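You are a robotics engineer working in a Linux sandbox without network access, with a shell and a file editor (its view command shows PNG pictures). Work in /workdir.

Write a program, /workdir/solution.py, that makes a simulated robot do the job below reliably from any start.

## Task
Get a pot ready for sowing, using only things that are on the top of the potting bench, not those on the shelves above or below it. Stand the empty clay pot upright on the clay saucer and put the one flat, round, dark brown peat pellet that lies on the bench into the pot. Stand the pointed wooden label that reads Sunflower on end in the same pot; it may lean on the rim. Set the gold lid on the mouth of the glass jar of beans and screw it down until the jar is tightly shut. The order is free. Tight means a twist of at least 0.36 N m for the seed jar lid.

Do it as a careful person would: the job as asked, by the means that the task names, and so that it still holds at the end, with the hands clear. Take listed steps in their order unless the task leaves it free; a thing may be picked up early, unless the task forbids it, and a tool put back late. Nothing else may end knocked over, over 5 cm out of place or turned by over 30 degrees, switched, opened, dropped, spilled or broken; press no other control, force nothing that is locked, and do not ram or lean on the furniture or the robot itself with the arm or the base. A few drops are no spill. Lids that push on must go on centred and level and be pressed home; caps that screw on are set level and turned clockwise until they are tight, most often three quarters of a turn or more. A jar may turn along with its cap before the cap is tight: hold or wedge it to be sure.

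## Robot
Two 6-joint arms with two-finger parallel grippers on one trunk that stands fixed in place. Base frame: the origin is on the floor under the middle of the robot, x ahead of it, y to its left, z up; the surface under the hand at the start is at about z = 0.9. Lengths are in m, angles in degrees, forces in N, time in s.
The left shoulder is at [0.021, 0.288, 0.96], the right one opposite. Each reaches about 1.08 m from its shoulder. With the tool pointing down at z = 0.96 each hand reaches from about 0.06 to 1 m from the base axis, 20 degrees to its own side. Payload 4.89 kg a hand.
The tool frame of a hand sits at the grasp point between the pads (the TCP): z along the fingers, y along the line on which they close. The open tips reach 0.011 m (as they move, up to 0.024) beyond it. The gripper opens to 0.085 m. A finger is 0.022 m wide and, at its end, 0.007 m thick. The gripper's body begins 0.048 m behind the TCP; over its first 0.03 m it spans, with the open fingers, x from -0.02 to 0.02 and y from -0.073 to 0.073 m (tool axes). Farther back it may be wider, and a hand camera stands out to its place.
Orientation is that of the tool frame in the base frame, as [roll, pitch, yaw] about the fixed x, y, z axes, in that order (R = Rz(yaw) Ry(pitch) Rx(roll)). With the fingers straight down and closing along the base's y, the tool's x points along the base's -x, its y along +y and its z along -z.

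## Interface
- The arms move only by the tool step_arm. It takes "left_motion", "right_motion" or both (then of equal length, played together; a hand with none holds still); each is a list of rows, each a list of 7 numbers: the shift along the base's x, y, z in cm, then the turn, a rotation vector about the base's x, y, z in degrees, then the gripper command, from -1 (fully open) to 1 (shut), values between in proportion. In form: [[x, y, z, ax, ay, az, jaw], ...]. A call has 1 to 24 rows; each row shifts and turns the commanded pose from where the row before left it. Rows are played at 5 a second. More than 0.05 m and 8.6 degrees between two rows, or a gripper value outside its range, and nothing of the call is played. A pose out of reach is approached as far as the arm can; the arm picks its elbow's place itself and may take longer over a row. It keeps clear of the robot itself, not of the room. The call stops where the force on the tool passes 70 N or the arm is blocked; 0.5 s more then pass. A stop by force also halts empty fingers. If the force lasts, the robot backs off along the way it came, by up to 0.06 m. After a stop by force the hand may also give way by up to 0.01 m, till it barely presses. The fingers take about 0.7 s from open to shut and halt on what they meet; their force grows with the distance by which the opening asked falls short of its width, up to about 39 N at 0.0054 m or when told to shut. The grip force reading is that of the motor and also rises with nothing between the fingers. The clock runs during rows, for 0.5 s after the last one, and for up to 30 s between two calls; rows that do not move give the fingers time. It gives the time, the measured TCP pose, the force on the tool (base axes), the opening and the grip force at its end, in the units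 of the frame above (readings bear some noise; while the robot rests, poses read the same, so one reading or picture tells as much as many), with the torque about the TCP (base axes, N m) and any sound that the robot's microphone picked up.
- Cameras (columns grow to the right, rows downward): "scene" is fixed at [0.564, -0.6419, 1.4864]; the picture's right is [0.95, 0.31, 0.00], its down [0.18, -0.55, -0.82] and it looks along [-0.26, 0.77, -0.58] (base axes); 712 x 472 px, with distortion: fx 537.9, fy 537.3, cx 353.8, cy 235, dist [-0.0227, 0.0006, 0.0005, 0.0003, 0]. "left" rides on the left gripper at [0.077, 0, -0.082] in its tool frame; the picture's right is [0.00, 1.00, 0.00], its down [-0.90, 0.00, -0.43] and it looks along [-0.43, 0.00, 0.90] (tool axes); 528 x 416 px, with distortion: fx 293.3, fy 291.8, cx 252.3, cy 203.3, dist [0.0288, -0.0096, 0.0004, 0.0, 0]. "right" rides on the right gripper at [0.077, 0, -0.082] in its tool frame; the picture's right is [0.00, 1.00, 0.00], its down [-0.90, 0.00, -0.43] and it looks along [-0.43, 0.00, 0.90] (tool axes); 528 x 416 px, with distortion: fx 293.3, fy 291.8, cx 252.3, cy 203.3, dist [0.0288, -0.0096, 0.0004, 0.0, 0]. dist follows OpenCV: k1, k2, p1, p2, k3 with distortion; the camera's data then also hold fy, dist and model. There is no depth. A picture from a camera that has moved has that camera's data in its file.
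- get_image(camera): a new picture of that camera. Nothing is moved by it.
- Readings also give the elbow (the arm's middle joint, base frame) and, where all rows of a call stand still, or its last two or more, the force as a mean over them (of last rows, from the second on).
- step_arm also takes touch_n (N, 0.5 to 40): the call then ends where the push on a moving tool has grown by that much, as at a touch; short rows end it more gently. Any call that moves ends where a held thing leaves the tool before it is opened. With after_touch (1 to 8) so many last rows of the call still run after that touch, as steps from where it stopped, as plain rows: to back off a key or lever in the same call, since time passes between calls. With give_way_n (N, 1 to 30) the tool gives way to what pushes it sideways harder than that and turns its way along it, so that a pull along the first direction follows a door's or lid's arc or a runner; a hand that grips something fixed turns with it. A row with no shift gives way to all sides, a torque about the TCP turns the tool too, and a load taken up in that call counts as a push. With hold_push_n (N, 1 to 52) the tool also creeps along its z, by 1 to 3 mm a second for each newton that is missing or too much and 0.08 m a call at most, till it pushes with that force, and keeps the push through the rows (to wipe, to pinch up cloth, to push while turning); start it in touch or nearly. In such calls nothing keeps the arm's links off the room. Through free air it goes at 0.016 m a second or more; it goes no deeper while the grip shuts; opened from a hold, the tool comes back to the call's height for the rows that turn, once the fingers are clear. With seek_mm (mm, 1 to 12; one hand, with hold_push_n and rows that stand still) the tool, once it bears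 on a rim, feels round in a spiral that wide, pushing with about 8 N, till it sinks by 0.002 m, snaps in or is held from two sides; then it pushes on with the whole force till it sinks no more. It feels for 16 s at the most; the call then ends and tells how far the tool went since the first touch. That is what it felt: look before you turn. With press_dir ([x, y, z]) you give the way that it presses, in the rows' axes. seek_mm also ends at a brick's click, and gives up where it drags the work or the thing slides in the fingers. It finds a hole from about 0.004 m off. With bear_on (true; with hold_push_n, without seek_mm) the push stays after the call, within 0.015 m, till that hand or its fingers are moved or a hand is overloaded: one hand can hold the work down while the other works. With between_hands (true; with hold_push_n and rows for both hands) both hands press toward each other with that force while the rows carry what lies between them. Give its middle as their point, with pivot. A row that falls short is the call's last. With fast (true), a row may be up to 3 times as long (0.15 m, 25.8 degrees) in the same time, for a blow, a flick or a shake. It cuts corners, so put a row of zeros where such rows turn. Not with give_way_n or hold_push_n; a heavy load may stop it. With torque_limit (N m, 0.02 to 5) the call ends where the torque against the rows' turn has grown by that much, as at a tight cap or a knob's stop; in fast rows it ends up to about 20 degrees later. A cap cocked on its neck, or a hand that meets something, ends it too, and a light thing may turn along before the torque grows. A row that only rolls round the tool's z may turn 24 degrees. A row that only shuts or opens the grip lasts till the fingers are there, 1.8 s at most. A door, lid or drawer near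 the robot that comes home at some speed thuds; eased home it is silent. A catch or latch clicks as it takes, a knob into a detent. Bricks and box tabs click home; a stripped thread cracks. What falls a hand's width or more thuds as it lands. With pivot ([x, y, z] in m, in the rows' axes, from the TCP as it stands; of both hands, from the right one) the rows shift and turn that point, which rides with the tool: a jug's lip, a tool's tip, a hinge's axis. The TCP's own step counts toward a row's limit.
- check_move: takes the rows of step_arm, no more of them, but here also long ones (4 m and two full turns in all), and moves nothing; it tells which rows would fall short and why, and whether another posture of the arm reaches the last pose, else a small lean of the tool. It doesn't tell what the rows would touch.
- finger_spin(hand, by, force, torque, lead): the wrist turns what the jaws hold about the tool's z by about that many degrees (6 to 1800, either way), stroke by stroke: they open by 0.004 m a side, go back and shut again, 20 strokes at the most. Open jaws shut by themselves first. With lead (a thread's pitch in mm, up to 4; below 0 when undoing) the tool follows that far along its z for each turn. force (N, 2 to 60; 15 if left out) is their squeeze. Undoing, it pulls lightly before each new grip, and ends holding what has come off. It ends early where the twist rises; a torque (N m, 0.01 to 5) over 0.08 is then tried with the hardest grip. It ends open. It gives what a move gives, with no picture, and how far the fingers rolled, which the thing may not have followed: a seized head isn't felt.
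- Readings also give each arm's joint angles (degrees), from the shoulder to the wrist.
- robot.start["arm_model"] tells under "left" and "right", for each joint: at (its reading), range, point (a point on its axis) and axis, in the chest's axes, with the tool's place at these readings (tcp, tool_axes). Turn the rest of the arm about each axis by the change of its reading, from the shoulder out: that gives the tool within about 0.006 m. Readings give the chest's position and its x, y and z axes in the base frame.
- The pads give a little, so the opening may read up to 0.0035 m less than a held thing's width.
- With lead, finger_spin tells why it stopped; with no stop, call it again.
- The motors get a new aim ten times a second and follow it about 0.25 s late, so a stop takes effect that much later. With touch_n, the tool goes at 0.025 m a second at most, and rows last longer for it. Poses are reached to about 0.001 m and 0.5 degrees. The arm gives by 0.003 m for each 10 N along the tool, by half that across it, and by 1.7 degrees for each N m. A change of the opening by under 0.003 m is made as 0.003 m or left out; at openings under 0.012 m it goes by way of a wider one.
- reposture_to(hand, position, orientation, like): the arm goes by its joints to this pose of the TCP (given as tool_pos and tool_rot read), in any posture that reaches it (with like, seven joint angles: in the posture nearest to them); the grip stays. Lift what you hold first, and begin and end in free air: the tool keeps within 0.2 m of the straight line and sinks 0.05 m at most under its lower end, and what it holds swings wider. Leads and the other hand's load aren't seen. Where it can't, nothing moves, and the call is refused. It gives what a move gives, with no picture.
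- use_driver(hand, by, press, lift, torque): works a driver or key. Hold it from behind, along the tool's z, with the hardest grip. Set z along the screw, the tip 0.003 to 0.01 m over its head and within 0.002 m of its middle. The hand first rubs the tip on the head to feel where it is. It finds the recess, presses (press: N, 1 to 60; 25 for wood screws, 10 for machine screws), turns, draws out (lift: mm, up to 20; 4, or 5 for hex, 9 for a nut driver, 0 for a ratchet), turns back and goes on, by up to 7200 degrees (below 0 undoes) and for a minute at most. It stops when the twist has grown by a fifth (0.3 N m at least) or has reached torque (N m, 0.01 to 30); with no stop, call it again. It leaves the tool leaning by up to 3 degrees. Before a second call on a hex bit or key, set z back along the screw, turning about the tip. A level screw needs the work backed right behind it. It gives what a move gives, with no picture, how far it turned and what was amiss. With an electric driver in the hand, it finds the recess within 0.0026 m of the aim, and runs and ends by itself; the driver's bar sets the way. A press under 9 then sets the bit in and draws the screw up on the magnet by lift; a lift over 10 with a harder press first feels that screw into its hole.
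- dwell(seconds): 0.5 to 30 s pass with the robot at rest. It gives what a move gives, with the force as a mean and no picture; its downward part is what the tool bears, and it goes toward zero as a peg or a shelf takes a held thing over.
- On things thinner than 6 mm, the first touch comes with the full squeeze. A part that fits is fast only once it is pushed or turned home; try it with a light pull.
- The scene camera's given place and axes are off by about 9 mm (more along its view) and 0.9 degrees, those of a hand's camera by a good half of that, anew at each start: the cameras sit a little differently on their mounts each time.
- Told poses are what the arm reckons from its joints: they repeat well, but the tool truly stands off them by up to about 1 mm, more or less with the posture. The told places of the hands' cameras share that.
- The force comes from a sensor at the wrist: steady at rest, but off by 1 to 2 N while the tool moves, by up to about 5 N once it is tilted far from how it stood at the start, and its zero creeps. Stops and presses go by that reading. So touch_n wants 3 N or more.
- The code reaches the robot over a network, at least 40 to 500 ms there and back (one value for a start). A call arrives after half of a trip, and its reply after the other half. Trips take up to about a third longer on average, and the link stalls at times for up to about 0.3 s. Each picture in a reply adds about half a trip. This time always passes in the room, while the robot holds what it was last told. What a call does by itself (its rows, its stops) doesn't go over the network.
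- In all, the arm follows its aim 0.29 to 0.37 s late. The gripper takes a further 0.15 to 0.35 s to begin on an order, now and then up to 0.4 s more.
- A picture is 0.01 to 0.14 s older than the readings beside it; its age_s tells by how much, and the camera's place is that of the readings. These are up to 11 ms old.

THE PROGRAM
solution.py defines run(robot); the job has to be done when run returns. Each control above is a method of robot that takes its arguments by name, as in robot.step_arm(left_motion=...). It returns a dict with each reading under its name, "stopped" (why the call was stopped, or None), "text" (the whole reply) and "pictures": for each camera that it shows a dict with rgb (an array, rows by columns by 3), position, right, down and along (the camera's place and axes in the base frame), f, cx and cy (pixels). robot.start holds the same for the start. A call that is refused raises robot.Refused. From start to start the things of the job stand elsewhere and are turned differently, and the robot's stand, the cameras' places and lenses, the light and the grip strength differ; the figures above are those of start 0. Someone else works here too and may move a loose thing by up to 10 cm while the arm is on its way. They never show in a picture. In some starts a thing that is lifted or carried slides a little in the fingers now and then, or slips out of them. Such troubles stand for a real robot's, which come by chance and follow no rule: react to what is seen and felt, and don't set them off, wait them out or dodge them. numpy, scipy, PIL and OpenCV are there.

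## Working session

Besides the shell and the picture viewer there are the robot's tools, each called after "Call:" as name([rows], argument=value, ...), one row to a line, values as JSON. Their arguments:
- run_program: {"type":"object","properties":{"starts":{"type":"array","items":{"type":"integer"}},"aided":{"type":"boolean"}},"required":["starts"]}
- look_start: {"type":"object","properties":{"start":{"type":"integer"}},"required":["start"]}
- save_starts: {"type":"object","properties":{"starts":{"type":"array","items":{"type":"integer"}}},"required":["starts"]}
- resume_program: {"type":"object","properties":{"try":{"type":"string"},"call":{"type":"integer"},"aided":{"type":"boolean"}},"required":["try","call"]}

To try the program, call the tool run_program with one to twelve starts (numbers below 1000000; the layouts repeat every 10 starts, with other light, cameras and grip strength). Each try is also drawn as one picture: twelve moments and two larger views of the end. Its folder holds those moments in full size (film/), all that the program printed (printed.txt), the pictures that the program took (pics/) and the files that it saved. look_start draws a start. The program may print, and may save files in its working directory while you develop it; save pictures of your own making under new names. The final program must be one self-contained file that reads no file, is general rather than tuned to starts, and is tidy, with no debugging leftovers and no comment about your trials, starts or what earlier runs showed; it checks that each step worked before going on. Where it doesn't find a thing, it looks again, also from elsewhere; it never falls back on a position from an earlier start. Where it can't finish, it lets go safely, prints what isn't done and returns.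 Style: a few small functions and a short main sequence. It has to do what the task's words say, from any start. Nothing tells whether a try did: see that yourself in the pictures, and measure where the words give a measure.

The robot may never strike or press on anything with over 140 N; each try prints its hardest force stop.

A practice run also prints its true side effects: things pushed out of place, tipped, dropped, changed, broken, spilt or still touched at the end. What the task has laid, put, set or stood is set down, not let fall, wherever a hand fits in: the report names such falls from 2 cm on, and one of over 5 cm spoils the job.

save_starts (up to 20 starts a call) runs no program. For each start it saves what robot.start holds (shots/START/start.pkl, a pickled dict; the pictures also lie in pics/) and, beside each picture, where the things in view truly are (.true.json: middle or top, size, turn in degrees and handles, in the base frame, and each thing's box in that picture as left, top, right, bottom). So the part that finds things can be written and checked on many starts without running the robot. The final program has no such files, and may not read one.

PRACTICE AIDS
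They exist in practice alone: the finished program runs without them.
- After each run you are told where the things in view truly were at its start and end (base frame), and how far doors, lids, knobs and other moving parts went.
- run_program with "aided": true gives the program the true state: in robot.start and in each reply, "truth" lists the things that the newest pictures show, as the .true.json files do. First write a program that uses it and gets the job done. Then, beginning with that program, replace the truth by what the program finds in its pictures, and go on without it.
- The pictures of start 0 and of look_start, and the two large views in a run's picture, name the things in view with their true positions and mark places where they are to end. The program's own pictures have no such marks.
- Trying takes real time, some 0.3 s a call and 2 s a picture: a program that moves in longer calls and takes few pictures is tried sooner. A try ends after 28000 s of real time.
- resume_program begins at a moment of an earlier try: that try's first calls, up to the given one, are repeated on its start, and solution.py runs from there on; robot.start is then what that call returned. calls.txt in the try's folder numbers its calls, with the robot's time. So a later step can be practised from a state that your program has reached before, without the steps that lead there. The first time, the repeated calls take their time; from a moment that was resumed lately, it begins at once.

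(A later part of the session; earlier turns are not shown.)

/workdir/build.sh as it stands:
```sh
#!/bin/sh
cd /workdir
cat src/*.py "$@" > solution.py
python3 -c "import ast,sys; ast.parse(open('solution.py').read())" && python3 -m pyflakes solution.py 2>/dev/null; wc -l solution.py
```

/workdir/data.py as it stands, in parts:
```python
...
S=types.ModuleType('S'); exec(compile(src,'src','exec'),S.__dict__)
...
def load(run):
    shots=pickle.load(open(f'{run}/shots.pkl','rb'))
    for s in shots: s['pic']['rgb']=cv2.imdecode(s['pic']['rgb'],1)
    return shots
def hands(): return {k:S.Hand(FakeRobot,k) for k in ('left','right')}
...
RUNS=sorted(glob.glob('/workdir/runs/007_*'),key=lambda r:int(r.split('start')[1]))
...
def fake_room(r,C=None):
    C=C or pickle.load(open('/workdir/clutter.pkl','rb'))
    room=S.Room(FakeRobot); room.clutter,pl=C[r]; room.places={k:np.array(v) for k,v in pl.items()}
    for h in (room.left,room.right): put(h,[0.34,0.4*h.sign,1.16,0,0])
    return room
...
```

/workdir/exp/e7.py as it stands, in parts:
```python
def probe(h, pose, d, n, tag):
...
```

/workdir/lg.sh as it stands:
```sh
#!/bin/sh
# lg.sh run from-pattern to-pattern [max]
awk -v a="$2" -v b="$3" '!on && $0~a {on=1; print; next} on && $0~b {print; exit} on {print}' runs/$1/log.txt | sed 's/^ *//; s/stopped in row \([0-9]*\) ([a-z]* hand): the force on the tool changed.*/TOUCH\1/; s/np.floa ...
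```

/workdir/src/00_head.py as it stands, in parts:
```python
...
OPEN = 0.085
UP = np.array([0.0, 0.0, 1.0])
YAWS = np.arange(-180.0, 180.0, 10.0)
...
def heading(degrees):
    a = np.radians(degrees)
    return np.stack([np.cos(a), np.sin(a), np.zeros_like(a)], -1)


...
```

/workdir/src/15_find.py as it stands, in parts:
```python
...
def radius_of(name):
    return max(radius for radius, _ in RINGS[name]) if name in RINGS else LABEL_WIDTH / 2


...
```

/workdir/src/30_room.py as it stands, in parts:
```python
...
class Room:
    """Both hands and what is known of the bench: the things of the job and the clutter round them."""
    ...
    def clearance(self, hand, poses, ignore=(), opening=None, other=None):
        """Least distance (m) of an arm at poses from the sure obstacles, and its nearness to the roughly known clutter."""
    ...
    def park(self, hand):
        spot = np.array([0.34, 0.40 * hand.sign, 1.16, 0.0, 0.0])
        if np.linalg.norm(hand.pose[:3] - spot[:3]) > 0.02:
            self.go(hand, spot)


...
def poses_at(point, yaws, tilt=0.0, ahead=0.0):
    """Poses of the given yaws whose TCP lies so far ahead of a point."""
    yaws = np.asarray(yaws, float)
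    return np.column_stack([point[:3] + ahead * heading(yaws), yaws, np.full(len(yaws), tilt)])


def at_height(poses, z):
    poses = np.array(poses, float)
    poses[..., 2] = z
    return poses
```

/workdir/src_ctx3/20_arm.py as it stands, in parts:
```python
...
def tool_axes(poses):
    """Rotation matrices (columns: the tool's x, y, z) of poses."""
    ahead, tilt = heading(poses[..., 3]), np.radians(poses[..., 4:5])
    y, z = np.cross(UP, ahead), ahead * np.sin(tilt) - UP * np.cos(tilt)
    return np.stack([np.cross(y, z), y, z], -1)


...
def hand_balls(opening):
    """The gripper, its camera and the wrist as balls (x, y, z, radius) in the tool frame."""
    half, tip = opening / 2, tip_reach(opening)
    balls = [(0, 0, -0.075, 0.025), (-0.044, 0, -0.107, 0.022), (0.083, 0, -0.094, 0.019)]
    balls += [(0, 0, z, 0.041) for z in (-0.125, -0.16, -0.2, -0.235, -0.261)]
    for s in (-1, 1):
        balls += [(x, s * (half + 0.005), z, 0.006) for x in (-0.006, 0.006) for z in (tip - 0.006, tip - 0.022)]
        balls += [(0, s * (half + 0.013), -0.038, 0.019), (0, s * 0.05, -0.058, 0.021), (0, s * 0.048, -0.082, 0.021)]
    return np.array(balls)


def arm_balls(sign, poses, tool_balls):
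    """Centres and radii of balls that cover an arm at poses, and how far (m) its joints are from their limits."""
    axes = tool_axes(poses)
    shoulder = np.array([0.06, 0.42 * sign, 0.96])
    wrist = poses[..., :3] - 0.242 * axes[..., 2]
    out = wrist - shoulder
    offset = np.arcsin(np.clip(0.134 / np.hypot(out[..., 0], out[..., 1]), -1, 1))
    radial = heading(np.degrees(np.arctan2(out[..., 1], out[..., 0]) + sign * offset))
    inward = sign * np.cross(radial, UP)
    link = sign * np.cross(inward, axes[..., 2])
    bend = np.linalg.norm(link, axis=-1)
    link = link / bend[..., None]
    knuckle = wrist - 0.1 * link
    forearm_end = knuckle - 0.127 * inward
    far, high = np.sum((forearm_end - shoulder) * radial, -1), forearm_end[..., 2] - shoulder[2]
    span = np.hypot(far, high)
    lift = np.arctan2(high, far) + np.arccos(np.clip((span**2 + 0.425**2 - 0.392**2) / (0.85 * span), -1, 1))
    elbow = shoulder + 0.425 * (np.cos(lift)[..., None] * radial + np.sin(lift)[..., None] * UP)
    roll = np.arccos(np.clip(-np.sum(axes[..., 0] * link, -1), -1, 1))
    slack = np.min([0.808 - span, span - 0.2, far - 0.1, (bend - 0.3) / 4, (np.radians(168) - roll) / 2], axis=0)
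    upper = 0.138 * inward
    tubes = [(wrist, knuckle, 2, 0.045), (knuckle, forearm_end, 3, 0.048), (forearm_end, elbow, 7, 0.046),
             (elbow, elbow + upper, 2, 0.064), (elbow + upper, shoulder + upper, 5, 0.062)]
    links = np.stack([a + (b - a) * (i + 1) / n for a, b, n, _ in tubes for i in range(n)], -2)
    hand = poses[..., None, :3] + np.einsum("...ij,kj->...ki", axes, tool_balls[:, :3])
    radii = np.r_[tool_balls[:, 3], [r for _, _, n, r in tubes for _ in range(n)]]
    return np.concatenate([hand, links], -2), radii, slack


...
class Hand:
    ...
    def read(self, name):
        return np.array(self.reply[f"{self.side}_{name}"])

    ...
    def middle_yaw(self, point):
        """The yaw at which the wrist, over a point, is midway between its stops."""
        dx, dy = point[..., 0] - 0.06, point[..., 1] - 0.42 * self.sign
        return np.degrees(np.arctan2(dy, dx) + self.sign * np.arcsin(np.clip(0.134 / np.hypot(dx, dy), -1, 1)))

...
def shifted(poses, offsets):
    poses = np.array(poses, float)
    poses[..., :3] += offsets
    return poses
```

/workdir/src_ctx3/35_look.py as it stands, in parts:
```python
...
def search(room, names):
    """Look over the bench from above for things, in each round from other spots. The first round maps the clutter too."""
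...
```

View /workdir/runs/016_start21/film.png

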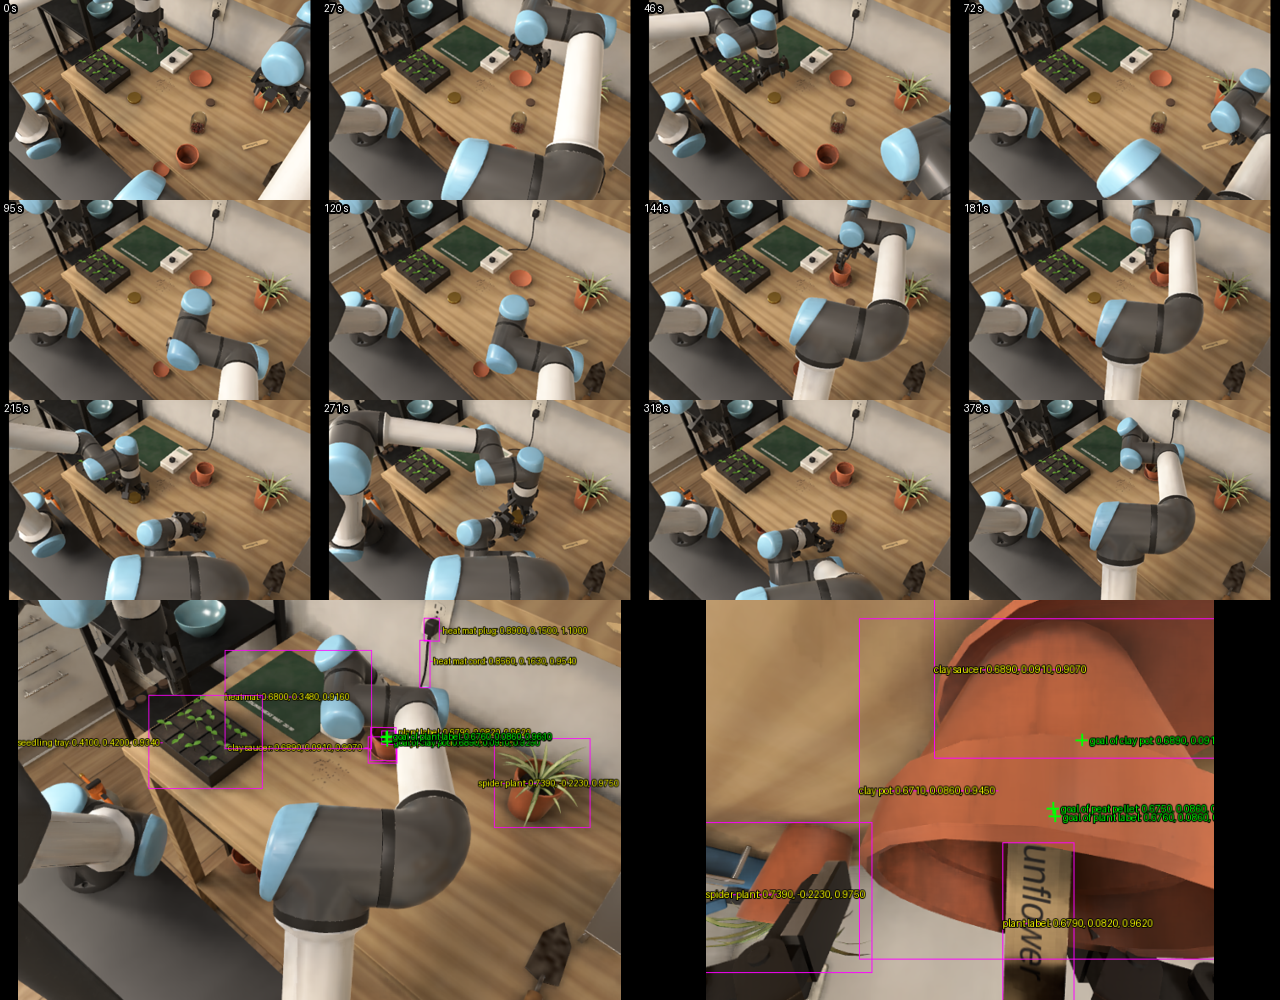

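```bash
cd /workdir && echo 28; W=120 ./lg.sh 016_start28 "> release .*0.911" "> search" 50 | grep -v "^> notice\|^> lo"; echo; grep -n "^> \|^  ! \|^! " runs/016_start28/log.txt | cut -c1-60 | tail -22 | tr '\n' ';'; echo; grep -n "\* label" runs/016_start28/log.txt | head -3; echo 29; W=140 ./lg.sh 016_start29 "> hold_jar" "> let_go" 20; echo 24;  W=120 ./lg.sh 016_start24 "> close_on pellet" "> search" 20 | grep -v "^>"; grep -B6 -A3 "Setback the label is not in" runs/016_start24/log.txt | head -9 | cut -c1-150; echo 20; grep -B8 -A2 "held thing left" runs/016_start20/log.txt | head -11 | cut -c1-150
```

```text
28
> release [(0.6407285029389203), (-0.19654882689838704), 0.911, 0.0]
#94 t161 r n1 [0.6401 -0.1962 0.9956] [9.9 0.] w 0.0465 F [0.4, -1.1, -0.7] Tz -0.04 
* pot (0.641, -0.196, 0.905, 121.0, 0)
* pellet (0.641, -0.196, 0.911, -118.0, 0)
#95 t162 r n2 [0.6398 -0.1965 1.021] [9.9 0.] w 0.0465 F [0.3, -1.0, -1.8] Tz -0.06 
* pot (0.641, -0.196, 0.93, 121.0, 0)
* pellet (0.64, -0.196, 0.936, -118.0, 0)
#96 t168 r n1 [0.64 -0.1964 1.0218] [9.9 0.] w 0.0899 F [0.2, -0.9, -0.3] Tz -0.06 
* pot (0.641, -0.196, 0.947, 122.0, 0)
* pellet (0.64, -0.196, 0.953, -117.0, 0)
> check_contents pellet
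#97 t169 r n2 [0.6967 -0.1867 1.0212] [9.9 -11.8] w 0.0896 F [-0.3, -1.0, -0.2] Tz -0.07 
* pot (0.69, -0.188, 0.939, 122.0, 12)
* pellet (0.686, -0.188, 0.948, -117.0, 12)
#98 image 28
* pot (0.69, -0.188, 0.938, 122.0, 12)
#99 t174 r n11 [0.6438 -0.1763 1.0221] [80. -0.2] w 0.0896 F [0.7, -1.4, -0.4] Tz -0.04 
* pot (0.644, -0.176, 0.947, -168.0, 0)
* pellet (0.644, -0.175, 0.953, -47.0, 0)
#100 image 29
#101 t177 r n11 [0.6225 -0.1862 1.022] [150.1 -0.2] w 0.0896 F [0.9, -0.7, -0.4] Tz -0.05 
* pot (0.622, -0.186, 0.948, -98.0, 0)
* pellet (0.621, -0.185, 0.954, 23.0, 0)
#102 image 30
#103 t184 r n24 [0.6418 -0.2058 1.0216] [-2.6 -0.3] w 0.0896 F [0.2, -1.0, -0.4] Tz -0.04 
* pot (0.642, -0.206, 0.947, 110.0, 0)
* pellet (0.644, -0.206, 0.953, -130.0, 0)
#104 t186 r n9 [0.6491 -0.2132 1.0223] [-60. 0.1] w 0.0896 F [0.1, -0.6, -0.3] Tz -0.01 
* pot (0.649, -0.214, 0.947, 52.0, 0)
* pellet (0.65, -0.215, 0.954, 173.0, 0)
#105 image 31
#106 t190 r n11 [0.6266 -0.2108 1.0222] [-130.2 -0.] w 0.0896 F [0.3, -0.6, 0.1] Tz -0.03 
* pot (0.626, -0.211, 0.947, -18.0, 0)
* pellet (0.625, -0.213, 0.953, 103.0, 0)
#107 image 32
#108 t192 r n2 [0.6233 -0.2075 1.0221] [-139.9 0.] w 0.0896 F [0.6, -0.8, -0.2] Tz -0.03 
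* pot (0.623, -0.208, 0.947, -28.0, 0)
* pellet (0.622, -0.209, 0.953, 93.0, 0)
#109 image 33
* pot (0.623, -0.208, 0.947, -27.0, 0)
#110 t196 r n11 [0.6474 -0.2159 1.0215] [-70.2 0.] w 0.0896 F [0.0, -1.0, -0.3] Tz -0.01 
* pot (0.648, -0.217, 0.947, 42.0, 0)

246:> let_go;247:> check_contents pellet;295:  ! Setback the pot is not to be seen;296:> search ['pellet', 'pot'];354:> let_go;355:> let_go;356:> shut_jar;523:> check_contents pellet;532:  ! Setback the pot is no longer where it was stood;533:> search ['pellet'];591:> let_go;592:> let_go;593:> stand_pot;676:> check_contents pellet;687:> stand_label;716:  ! Setback no room to take the label;717:> let_go;718:> let_go;720:> stand_label;763:  ! Setback no room to take the label;764:> let_go;765:> let_go;
705:         * label (0.566, -0.202, 0.9, -91.0, 0)
707:         * label (0.573, -0.193, 0.9, -91.0, 0)
732:       * label (0.572, -0.193, 0.9, -91.0, 0)
29
> hold_jar
#111 t183 l n16 [0.6975 0.0872 1.0221] [-180.2 -12.] w 0.0852 F [-1.2, -0.6, 0.4] Tz 0.0 
#112 t187 r n13 [0.5222 -0.1989 1.0414] [80. 17.6] w 0.0852 F [-1.3, 0.0, 0.4] Tz -0.05 
#113 t190 r n7 [0.7367 -0.0103 0.9813] [74.6 33.] w 0.0852 F [-1.1, -0.7, 0.4] Tz -0.08 
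#114 t192 r n5 [0.7693 0.0086 0.9488] [99.4 49.1] w 0.0852 F [-4.2, 2.8, 12.6] Tz -0.52 
#115 image 31
> notice jar
= seen jar [0.7552 0.0859 0.9 0.] fit 0.96 seen 1.00 err [-0.8 -0.1]
#116 t197 r n14 {'touch_n': 5.0} [0.7523 0.0702 0.9547] [100.4 54.9] w 0.0852 F [-0.8, -1.6, 0.5] Tz -0.14 stopped in row 14 (right hand): t
! Setback the fingers met something on their way round the jar
! Setback the fingers met something on their way round the jar
> let_go
24
#123 t224 r n1 [0.3808 -0.1749 0.9243] [69.9 0.1] w 0.0391 F [-0.1, 0.3, 1.2] Tz 0.0 
#124 t226 r n3 [0.3813 -0.1746 0.9447] [69.9 0.1] w 0.0391 F [-0.2, -0.2, 0.3] Tz -0.03 
* pellet (0.382, -0.175, 0.92, -76.0, 0)
#125 t228 r n4 [0.4574 -0.1538 0.9446] [78. -0.5] w 0.0391 F [-0.6, 0.1, 0.1] Tz 0.0 
* pellet (0.458, -0.154, 0.92, -68.0, 1)
#126 t231 r n6 [0.5534 -0.126 1.0183] [90.1 -2.9] w 0.0391 F [-0.8, 0.5, 0.1] Tz -0.02 
* pellet (0.554, -0.127, 0.993, -56.0, 3)
#127 t232 r n2 [0.5962 -0.1285 1.0219] [90.1 -11.8] w 0.0391 F [-0.9, -0.1, 0.4] Tz 0.01 
* pellet (0.597, -0.133, 0.992, -55.0, 12)
#128 image 35
* pellet (0.596, -0.133, 0.992, -55.0, 12)
= seen pot [0.5945 -0.1863 0.905 0.] fit 1.00 seen 0.88 err [-0.5 1.7]
= seen pot [0.5945 -0.1863 0.905 0.] fit 1.00 seen 0.88 err [-0.5 1.7]
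= seen pot [0.5945 -0.1863 0.905 0.] fit 1.00 seen 0.88 err [-0.5 1.7]
#129 t235 r n2 [0.5926 -0.1464 1.0233] [83.5 -5.] w 0.0391 F [-1.0, 0.3, 0.7] Tz 0.0 
* pellet (0.593, -0.148, 0.996, -62.0, 5)
  #258 t479 r n7  [ 0.5691 -0.2001  1.081 ] [-57.4  49.6] w 0.0181 F [-0.3, -0.4, 1.8] Tz 0.0 
     * label (0.567, -0.197, 0.993, -57.0, 53)
  #259 t482 r n10  [ 0.6064 -0.1873  1.0923] [-0.2 75.2] w 0.0181 F [2.1, 0.5, 1.1] Tz -0.04 
     * label (0.622, -0.187, 0.997, 0.0, 78)
  #260 t484 r n17 {'touch_n': 3.0} [ 0.6065 -0.1882  1.0791] [-0.3 75.3] w 0.0084 F [2.4, 1.2, 1.2] Tz -0.13 stopped in row 3 (right hand): the held t
     * label (0.612, -0.196, 0.914, 16.0, 115)
  ! Setback the label is not in the hand
> let_go
> let_go
20
    #186 t302 r n1  [ 0.4488 -0.2371  0.9508] [-129.1   -0.3] w 0.03 F [0.5, 0.4, 0.5] Tz 0.01 
    #187 t303 r n1  [ 0.4486 -0.2372  0.9282] [-129.    -0.3] w 0.03 F [-0.3, 0.1, 0.0] Tz 0.01 
    #188 t305 r n10 {'touch_n': 4.0} [ 0.4485 -0.2372  0.9231] [-129.    -0.3] w 0.03 F [0.6, 0.1, 0.4] Tz 0.02 stopped in row 8 (right hand): the for
  > close_on label
    #189 t306 r n1  [ 0.4485 -0.2374  0.9239] [-129.    -0.3] w 0.018 F [0.9, 0.4, 1.7] Tz 0.01 
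       * label (0.472, -0.21, 0.9, -129.0, 0)
  #190 t308 r n3  [ 0.4488 -0.2369  0.9441] [-129.    -0.4] w 0.018 F [0.1, 0.4, -0.6] Tz 0.0 
     * label (0.472, -0.21, 0.92, -129.0, 1)
  #191 t311 r n12  [ 0.4986 -0.1613  0.9787] [-65.2  39.2] w 0.008 F [-2.3, -0.5, 0.9] Tz 0.15 stopped in row 12 (right hand): the held thing left the
     * label (0.499, -0.161, 0.9, -64.0, 0)
  ! Setback stopped in row 12 (right hand): the held thing left the tool; the commanded pose is now the measured one
```

```bash
cd /workdir && cat > exp/e9.py <<'E'


# ---- experiment: which tilted poses the arm refuses
import pickle
def run(robot):
    room = Room(robot); out = []
    room.park(room.left); room.park(room.right)
    for hand in (room.right, room.left):
        for x, y in ((0.36, -0.25), (0.36, 0.0), (0.36, 0.22), (0.5, -0.35), (0.5, 0.1), (0.68, -0.2), (0.68, 0.06), (0.76, 0.1)):
            for z, tilt in ((1.015, 80), (1.05, 65), (0.945, 52), (0.925, 0), (1.02, -12)):
                for way in (1, -1):
                    p = np.array([x, -y * hand.sign, z, 0, tilt]); mid = hand.middle_yaw(p)
                    poses = [hand.pose, np.r_[p[:2], 1.1, mid, 0]] + [np.r_[p[:3], mid + way * k * 8, tilt] for k in range(22)]
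                    poses = np.array(poses); turns = Rotation.from_matrix(tool_axes(poses))
                    rows = np.hstack([100 * np.diff(poses[:, :3], axis=0), (turns[1:] * turns[:-1].inv()).as_rotvec(degrees=True), -np.ones((len(poses) - 1, 1))])
                    r = robot.check_move(**{hand.side + '_motion': rows.tolist()})
                    out.append((hand.side, poses[1:], {k: v for k, v in r.items() if k != 'pictures'}))
    pickle.dump(out, open('probe.pkl', 'wb')); print(out[0][2]); print(out[1][2])
E
./build.sh exp/e9.py; W=150 ./lg.sh 016_start28 "> stand_label" "> let_go" 40 | grep -v "^> notice\|image"
```

```text
1189 solution.py
> stand_label
> look_into_pot
> locate pot (-12.0, 0.058)
#354 t626 r n2 [0.6962 -0.2146 1.0219] [-19.9 -11.9] w 0.0853 F [0.8, -1.1, 0.1] Tz -0.04 
= seen pot [0.6414 -0.1945 0.905 0.] fit 1.00 seen 1.00 err [0.4 1.5]
= seen pot [0.6414 -0.1945 0.905 0.] fit 1.00 seen 1.00 err [0.4 1.5]
= seen pot [0.6414 -0.1945 0.905 0.] fit 1.00 seen 1.00 err [0.4 1.5]
> reach_for label
> locate label (0.0, 0.0)
#356 t630 r n11 [0.5348 -0.2407 1.0218] [50. 0.3] w 0.0853 F [0.5, -0.8, 0.7] Tz -0.03 
= seen label [0.5344 -0.238 0.9 97.2998] fit 1.00 seen 1.00 err [-0.6 1.]
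= seen label [0.5344 -0.238 0.9 97.2998] fit 1.00 seen 1.00 err [-0.6 1.]
> locate label (0.0, 0.0)
#358 t632 r n8 [0.5353 -0.2387 0.963] [100.1 0.2] w 0.0853 F [1.3, -0.5, 0.7] Tz -0.02 
* label (0.566, -0.202, 0.9, -91.0, 0)
* label (0.573, -0.193, 0.9, -91.0, 0)
= seen label [0.5723 -0.1933 0.9 88.7048] fit 1.00 seen 0.98 err [-0.7 -0.3]
#360 t637 r n17 [0.5733 -0.194 0.9638] [-10.2 0.3] w 0.0853 F [0.7, -1.2, 0.1] Tz -0.03 
= seen label [0.572 -0.1921 0.9 88.7485] fit 0.96 seen 1.00 err [-1. 0.9]
= seen label [0.572 -0.1921 0.9 88.7485] fit 0.96 seen 1.00 err [-1. 0.9]
! Setback no room to take the label
! Setback no room to take the label
> let_go
```

Call:
run_program(starts=[6])

```text
start 6: the program ran to its end; ended at 87 s after 162 calls; force stops 0; side effects: none; picture: runs/017_start6/film.png
truly, at the start (base frame, m): clay pot middle [0.395, -0.245, 0.937], turned -134.0 degrees; clay saucer middle [0.41, 0.038, 0.907], turned 81.0 degrees; peat pellet middle [0.583, -0.199, 0.904], turned 142.0 degrees; plant label middle [0.641, -0.284, 0.901], turned 88.0 degrees; seed jar middle [0.582, 0.135, 0.944], turned 107.0 degrees; plant label middle [0.768, -0.221, 1.361], turned -91.0 degrees; peat pellet middle [0.774, 0.108, 1.364], turned -90.0 degrees; peat pellet middle [0.772, 0.01, 1.364], turned -92.0 degrees; garden trowel middle [0.477, -0.381, 0.913], turned -172.0 degrees; peat pellet middle [0.782, 0.059, 1.364], turned -94.0 degrees; plant label middle [0.804, -0.221, 1.361], turned -87.0 degrees; plant label middle [0.797, -0.34, 1.361], turned -93.0 degrees; seed jar lid middle [0.45, 0.25, 0.906], turned 180.0 degrees; plant label middle [0.836, -0.221, 1.361], turned -89.0 degrees; plant label middle [0.833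, -0.34, 1.361], turned -91.0 degrees
truly, at the end (base frame, m): clay pot middle [0.395, -0.245, 0.937], turned -134.0 degrees; clay saucer middle [0.41, 0.038, 0.907], turned 81.0 degrees; peat pellet middle [0.583, -0.199, 0.904], turned 142.0 degrees; plant label middle [0.641, -0.284, 0.901], turned 88.0 degrees; seed jar middle [0.582, 0.135, 0.944], turned 107.0 degrees; garden trowel middle [0.477, -0.381, 0.913], turned -172.0 degrees; seedling tray middle [0.46, 0.47, 0.934], turned 180.0 degrees; seed jar lid middle [0.45, 0.25, 0.906], turned 180.0 degrees; seed pouch middle [0.43, -0.58, 0.901], its own corners [[0.466, -0.512, 0.9], [0.382, -0.519, 0.9], [0.393, -0.649, 0.9], [0.478, -0.641, 0.9]], 100% lying open; hand brush middle [0.519, -0.67, 0.939], turned 180.0 degrees
truly, parts that move: bag sealer press arm turns from -32 (shut) to 0 (open) degrees: -32 at the start, -32 to -32 on the way, -32 at the end
{'stopped': None, 'text': "right hand would fall short: row 2, 3, 4, 5, 6, 7, 8, 9, 10, 11, 12, 13, 14, 15, 16, 17, 18, 19, 20, 21, 22, 23 (row 2: the arm would meet the robot's body; short by 0.027 m and 26.0 degrees; another posture of the arm reaches the last pose)", 'right hand would fall short': "row 2, 3, 4, 5, 6, 7, 8, 9, 10, 11, 12, 13, 14, 15, 16, 17, 18, 19, 20, 21, 22, 23 (row 2: the arm would meet the robot's body; short by 0.027 m and 26.0 degrees; another posture of the arm reaches the last pose)"}
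{'stopped': None, 'text': "right hand would fall short: row 2, 3, 4, 5, 6, 7, 8, 9, 10, 11, 12, 13, 14, 15, 16, 17, 18, 19, 20, 21, 22, 23 (row 2: the arm would meet the robot's body; short by 0.027 m and 26.0 degrees; another posture of the arm reaches the last pose)", 'right hand would fall short': "row 2, 3, 4, 5, 6, 7, 8, 9, 10, 11, 12, 13, 14, 15, 16, 17, 18, 19, 20, 21, 22, 23 (row 2: the arm would meet the robot's body; short by 0.027 m and 26.0 degrees; another posture of the arm reaches the last pose)"}
```

```bash
cd /workdir && cat > t18.py <<'E'
from data import *
import re,collections
out=pickle.load(open('runs/017_start6/probe.pkl','rb'))
H=hands(); rows=[]
def parts(h,p,w=0.085):
    c,r,slack=S.arm_balls(h.sign,p,S.hand_balls(w)); n=len(S.hand_balls(w))
    return c,r,slack,n
why=collections.Counter(); seen=set()
for side,poses,r in out:
    m=re.search(r'row (\d+): ([^;]*);',r['text']); first=int(m[1])-1 if m else 99
    why[m[2] if m else r['text'][:40]]+=1
    h=H[side]
    for k,p in enumerate(poses[:first+1]):
        c,rad,slack,n=parts(h,p)
        fore=slice(n+4,n+12); upper=slice(n+12,None)
        d=np.linalg.norm(c[:n,None]-c[None,fore],axis=-1)-rad[:n,None]-rad[None,fore]
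        d2=np.linalg.norm(c[:n+5,None]-c[None,upper],axis=-1)-rad[:n+5,None]-rad[None,upper]
        low=(c[:,2]-rad)[c[:,0]-rad<0.2]
        rows.append((k==first,slack,d.min(),d2.min(),side,p,m[2] if k==first else '',k))
print(why)
ok=[r for r in rows if not r[0]]
print('ok min hand-fore',sorted(round(r[2],3) for r in ok)[:25]); print('ok min vs upper',sorted(round(r[3],3) for r in ok)[:15])
for r in rows:
    if r[0] and r[4]=='right' and tuple(r[5].round(3)) not in seen:
        seen.add(tuple(r[5].round(3))); print(r[7],r[5].round(2),'slack %.3f fore %.3f upper %.3f'%r[1:4],r[6][-22:])
E
python3 t18.py
```

```text
Counter({'every row is in reach': 74, 'joint 3 at its end (1 is at the shoulder)': 42, "the arm would meet the robot's body": 36, 'the arm would meet the other arm': 4, 'joint 6 at its end (1 is at the shoulder)': 2, 'joint 3, 6 at its end (1 is at the shoulder)': 2})
ok min hand-fore [np.float64(0.018), np.float64(0.018), np.float64(0.022), np.float64(0.022), np.float64(0.024), np.float64(0.024), np.float64(0.025), np.float64(0.025), np.float64(0.025), np.float64(0.025), np.float64(0.026), np.float64(0.026), np.float64(0.026), np.float64(0.026), np.float64(0.026), np.float64(0.026), np.float64(0.027), np.float64(0.027), np.float64(0.028), np.float64(0.028), np.float64(0.03), np.float64(0.03), np.float64(0.03), np.float64(0.03), np.float64(0.03)]
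ok min vs upper [np.float64(-0.003), np.float64(-0.003), np.float64(0.012), np.float64(0.012), np.float64(0.012), np.float64(0.012), np.float64(0.037), np.float64(0.037), np.float64(0.043), np.float64(0.043), np.float64(0.044), np.float64(0.044), np.float64(0.048), np.float64(0.048), np.float64(0.05)]
1 [ 0.36 -0.25  1.01  6.67 80.  ] slack -0.138 fore 0.042 upper -0.079  meet the robot's body
1 [ 0.36 -0.25  1.05  6.67 65.  ] slack -0.084 fore 0.072 upper 0.005  meet the robot's body
1 [ 0.36 -0.25  0.94  6.67 52.  ] slack -0.114 fore 0.063 upper -0.021  meet the robot's body
22 [  0.36   0.     1.01 207.41  80.  ] slack -0.092 fore 0.072 upper 0.195 (1 is at the shoulder)
7 [ 0.36  0.    1.01 -8.59 80.  ] slack 0.007 fore 0.017 upper 0.221  meet the robot's body
7 [ 0.36  0.    1.05 -8.59 65.  ] slack 0.053 fore 0.019 upper 0.219  meet the robot's body
17 [  0.36   0.22   1.01 181.96  80.  ] slack -0.034 fore 0.064 upper 0.161 (1 is at the shoulder)
7 [ 0.36  0.22  1.01  5.96 80.  ] slack 0.035 fore 0.026 upper 0.248 uld meet the other arm
18 [  0.36   0.22   1.05 189.96  65.  ] slack -0.032 fore 0.066 upper 0.175 (1 is at the shoulder)
8 [ 0.36  0.22  1.05 -2.04 65.  ] slack 0.050 fore 0.017 upper 0.280  meet the robot's body
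21 [  0.36   0.22   0.94 213.96  52.  ] slack -0.022 fore 0.071 upper 0.209 (1 is at the shoulder)
17 [  0.36   0.22   0.94 -74.04  52.  ] slack 0.005 fore 0.056 upper 0.267 uld meet the other arm
3 [ 0.5  -0.35  1.01  7.54 80.  ] slack -0.063 fore 0.031 upper -0.008  meet the robot's body
6 [  0.5   -0.35   1.01 -48.46  80.  ] slack 0.024 fore 0.015 upper 0.162  meet the robot's body
7 [  0.5   -0.35   1.05 -56.46  65.  ] slack 0.045 fore 0.015 upper 0.182  meet the robot's body
18 [5.0000e-01 1.0000e-01 1.0100e+00 1.7442e+02 8.0000e+01] slack -0.049 fore 0.066 upper 0.138 (1 is at the shoulder)
8 [  0.5    0.1    1.01 -17.58  80.  ] slack 0.000 fore 0.014 upper 0.272  meet the robot's body
19 [5.0000e-01 1.0000e-01 1.0500e+00 1.8242e+02 6.5000e+01] slack -0.029 fore 0.067 upper 0.155 (1 is at the shoulder)
8 [  0.5    0.1    1.05 -17.58  65.  ] slack 0.048 fore 0.017 upper 0.280  meet the robot's body
21 [ 5.0000e-01  1.0000e-01  9.4000e-01 -1.2158e+02  5.2000e+01] slack -0.019 fore 0.071 upper 0.205 (1 is at the shoulder)
19 [  0.68  -0.2    1.01 151.78  80.  ] slack -0.062 fore 0.067 upper 0.118 (1 is at the shoulder)
8 [  0.68  -0.2    1.01 -48.22  80.  ] slack -0.002 fore 0.013 upper 0.271  meet the robot's body
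20 [  0.68  -0.2    1.05 159.78  65.  ] slack -0.025 fore 0.069 upper 0.138 (1 is at the shoulder)
8 [  0.68  -0.2    1.05 -48.22  65.  ] slack 0.047 fore 0.016 upper 0.280  meet the robot's body
15 [6.8000e-01 6.0000e-02 1.0100e+00 1.3991e+02 8.0000e+01] slack -0.042 fore 0.062 upper 0.223 (1 is at the shoulder)
9 [ 6.800e-01  6.000e-02  1.010e+00 -3.609e+01  8.000e+01] slack -0.018 fore 0.005 upper 0.280  meet the robot's body
16 [6.8000e-01 6.0000e-02 1.0500e+00 1.4791e+02 6.5000e+01] slack -0.054 fore 0.064 upper 0.238 (1 is at the shoulder)
8 [ 6.800e-01  6.000e-02  1.050e+00 -2.809e+01  6.500e+01] slack 0.053 fore 0.019 upper 0.280  meet the robot's body
17 [6.8000e-01 6.0000e-02 9.4000e-01 1.5591e+02 5.2000e+01] slack -0.024 fore 0.066 upper 0.249 (1 is at the shoulder)
15 [ 6.800e-01  6.000e-02  9.400e-01 -8.409e+01  5.200e+01] slack -0.022 fore 0.038 upper 0.271 (1 is at the shoulder)
0 [ 0.76  0.1   1.1  27.77  0.  ] slack -0.044 fore 0.073 upper 0.316 (1 is at the shoulder)
```

```bash
cd /workdir && python3 - <<'E'
import json,glob
seen=set()
for f in sorted(glob.glob('shots/9/**/*.true.json',recursive=True)+glob.glob('runs/016_start29/pics/*.true.json')):
    d=json.load(open(f)); L=d if isinstance(d,list) else d.get('things',d)
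    for t in L:
        if t['name'] not in seen and t['centre'][2]<1.2 and t['centre'][2]>0.89:
            seen.add(t['name']); print(t['name'],t['centre'],t.get('size'),t.get('foot_top_z'))
E
W=130 ./lg.sh 016_start29 "> let_go" "> reach_for lid" 40 | grep -v "^> notice\|image\|^= seen"; ls runs/016_start29/film
```

```text
clay pot [0.419, -0.111, 0.937] [0.08, 0.069, 0.074] [0.9, 0.974]
clay saucer [0.577, -0.174, 0.907] [0.104, 0.104, 0.014] [0.9, 0.914]
peat pellet [0.544, -0.026, 0.904] [0.04, 0.04, 0.009] [0.9, 0.909]
plant label [0.582, -0.328, 0.901] [0.11, 0.018, 0.003] [0.9, 0.903]
seed jar [0.756, 0.086, 0.944] [0.06, 0.06, 0.088] [0.9, 0.988]
garden trowel [0.477, -0.431, 0.913] [0.265, 0.06, 0.026] [0.9, 0.926]
seed jar lid [0.45, 0.2, 0.906] [0.058, 0.058, 0.012] [0.9, 0.912]
spider plant [0.789, -0.223, 0.975] [0.216, 0.189, 0.149] [0.9, 1.049]
bag sealer press arm [0.704, -0.6, 1.065] None None
> let_go
> let_go
#117 t199 r n5 [0.7645 0.002 0.9604] [100.4 53.5] w 0.0852 F [-2.4, 1.1, 4.7] Tz -0.25 
> shut_jar
> plan_screwing
= (<<run_path>.Hand object at 0x7f1a6724dfd0>, (-60.0), array([0.7569, 0.076 , 0.942 , 100. , 52.]))
#118 t203 r n8 [0.6182 -0.0261 1.0607] [64.8 22.] w 0.0852 F [-0.9, -0.3, 0.4] Tz -0.04 
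#119 t205 r n8 [0.4174 -0.2915 1.137] [23.9 21.3] w 0.0852 F [-1.2, 0.2, -0.1] Tz -0.03 
#120 t207 r n5 [0.3398 -0.4003 1.1592] [0. 0.2] w 0.0852 F [-0.1, -0.4, 0.5] Tz 0.01 
> locate jar (-12.0, 0.058)
#121 t209 l n5 [0.7049 0.0579 1.0223] [-150.1 -11.9] w 0.0852 F [-1.5, 0.1, 0.4] Tz -0.04 
> plan_screwing
= (<<run_path>.Hand object at 0x7f1a6724dfd0>, (110.0), array([0.7554, 0.0758, 0.942 , 90. , 52.]))
> hold_jar
#123 t212 l n5 [0.6969 0.0865 1.023] [-180.1 -11.9] w 0.0852 F [-1.0, -0.8, 0.4] Tz -0.01 
#124 t216 r n16 [0.7556 0.0084 0.9461] [89.9 52.1] w 0.0852 F [-1.4, -0.9, 0.3] Tz -0.16 
#126 t220 r n14 {'touch_n': 5.0} [0.7562 0.0729 0.9382] [89.9 52.] w 0.0852 F [-1.1, -1.4, 0.6] Tz -0.13 
#127 t221 r n1 [0.756 0.0729 0.9381] [90. 52.] w 0.0601 F [-1.2, -1.6, 0.7] Tz -0.13 
> reach_for lid
00_0s.png
01_28s.png
02_47s.png
03_71s.png
04_98s.png
05_118s.png
06_148s.png
07_176s.png
08_220s.png
09_278s.png
10_327s.png
11_387s.png
```

```bash
cd /workdir && python3 - <<'E'
def sub(f,a,b):
    s=open(f).read(); assert s.count(a)==1,(f,a,s.count(a)); open(f,'w').write(s.replace(a,b))
sub('src/20_arm.py','''    slack = np.min([0.808 - span, span - 0.2, far - 0.1, (bend - 0.3) / 4, (np.radians(168) - roll) / 2], axis=0)
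''','''    camera = poses[..., :3] + axes @ CAMERA
    folded = np.min([np.linalg.norm(forearm_end + share * (elbow - forearm_end) - camera, axis=-1) for share in (0.0, 0.07, 0.14, 0.21)], axis=0)
    slack = np.min([0.808 - span, span - 0.2, far - 0.1, (bend - 0.3) / 4, (np.radians(168) - roll) / 2, folded - 0.1], axis=0)
''')
sub('src/20_arm.py',"(0.083, 0, -0.094, 0.019)","(*CAMERA, 0.019)")
sub('src/00_head.py',"UP = np.array","CAMERA = np.array([0.083, 0.0, -0.094])                    # the middle of its housing, in the tool frame\nUP = np.array")
E
python3 t18.py | grep "body" | cut -c1-90 | tail -12
cat > t19.py <<'E'
from data import *
np.set_printoptions(precision=2,suppress=True,linewidth=250)
import sys
r=RUNS[int(sys.argv[1])-1]
room=fake_room(r); room.places['pot']=S.at_height(room.places['saucer'],S.POT_FOOT); del room.places['pellet']
jar=room.places['jar']; Y=S.YAWS[10:34]; print(Y)
for holder in (room.right,room.left):
  for tilt,z in S.JAR_HOLDS:
    holds=S.poses_at(S.at_height(jar,z),Y,tilt,-0.01)
    ways=np.stack([S.shifted(holds,-b*S.heading(holds[:,3])) for b in (0,0.035,0.07)])
    sure,near=room.clearance(holder,ways,ignore=('arm','jar'),opening=0.085)
    print(holder.side,tilt,'sure',(sure.min(0)*1000).astype(int)); print('      near',(100*near.max(0)).astype(int))
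solid=room.clutter<0
top=solid.sum(2); im=cv2.applyColorMap((top*15).astype(np.uint8),cv2.COLORMAP_TURBO)[::-1,::-1]
im=cv2.resize(im,None,fx=6,fy=6,interpolation=cv2.INTER_NEAREST)
def px(p): return (int((140-(p[1]+0.7)*100)*6),int((80-(p[0]-0.2)*100)*6))
for n,p in room.places.items(): cv2.circle(im,px(p),int(S.radius_of(n)*600),(255,255,255),1)
cv2.ellipse(im,px((0.789,-0.223)),(57,65),0,0,360,(255,255,255),1)
cv2.imwrite('view/a.png',im)
E
python3 t19.py 9
```

```text
7 [ 0.36  0.    1.01 -8.59 80.  ] slack -0.007 fore 0.017 upper 0.221  meet the robot's bo
7 [ 0.36  0.    1.05 -8.59 65.  ] slack 0.044 fore 0.019 upper 0.219  meet the robot's bod
8 [ 0.36  0.22  1.05 -2.04 65.  ] slack 0.045 fore 0.017 upper 0.280  meet the robot's bod
3 [ 0.5  -0.35  1.01  7.54 80.  ] slack -0.063 fore 0.031 upper -0.008  meet the robot's b
6 [  0.5   -0.35   1.01 -48.46  80.  ] slack -0.007 fore 0.015 upper 0.162  meet the robot
7 [  0.5   -0.35   1.05 -56.46  65.  ] slack 0.045 fore 0.015 upper 0.182  meet the robot'
8 [  0.5    0.1    1.01 -17.58  80.  ] slack -0.006 fore 0.014 upper 0.272  meet the robot
8 [  0.5    0.1    1.05 -17.58  65.  ] slack 0.046 fore 0.017 upper 0.280  meet the robot'
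8 [  0.68  -0.2    1.01 -48.22  80.  ] slack -0.005 fore 0.013 upper 0.271  meet the robot
8 [  0.68  -0.2    1.05 -48.22  65.  ] slack 0.047 fore 0.016 upper 0.280  meet the robot'
9 [ 6.800e-01  6.000e-02  1.010e+00 -3.609e+01  8.000e+01] slack -0.018 fore 0.005 upper 0
8 [ 6.800e-01  6.000e-02  1.050e+00 -2.809e+01  6.500e+01] slack 0.044 fore 0.019 upper 0.
[-80. -70. -60. -50. -40. -30. -20. -10.   0.  10.  20.  30.  40.  50.  60.  70.  80.  90. 100. 110. 120. 130. 140. 150.]
right 52.0 sure [-120  -74  -23   15   15   15   15   15   10  -19  -40  -42  -41  -38  -32  -23   -4   15   15   -4  -49  -90 -125 -154]
      near [156 156 156 156 156 156 118  90  52  23   0   0   0   0  14  44  35  24  24  24  19  42 116 156]
right 58.0 sure [-136  -86  -31   12   12   12   12   12    8  -26  -56  -59  -58  -55  -50  -41  -19   12   12  -10  -57 -100 -137 -167]
      near [156 156 156 156 147 147 104  87  57  27   0   0   0   0  33  73  90  25  24  24  20  40 111 156]
left 52.0 sure [  15   15   15   15   15   15   15   15   15   15   15   15   15   15   15   15   10  -34  -74 -108 -135 -156 -170 -177]
      near [156 156 156 156 156 156 135 134 129 116  49  26   5   0   0   2  17  19  18   7  10  42 116 156]
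left 58.0 sure [  12   12   12   12   12   12    8    7    9   12   12   12   12   12   12   12   -2  -51  -93 -128 -156 -177 -192 -199]
      near [156 156 156 156 173 179 179 179 179 151  50  39  11   0   0   4  22  24  22  11   9  40 111 156]
```

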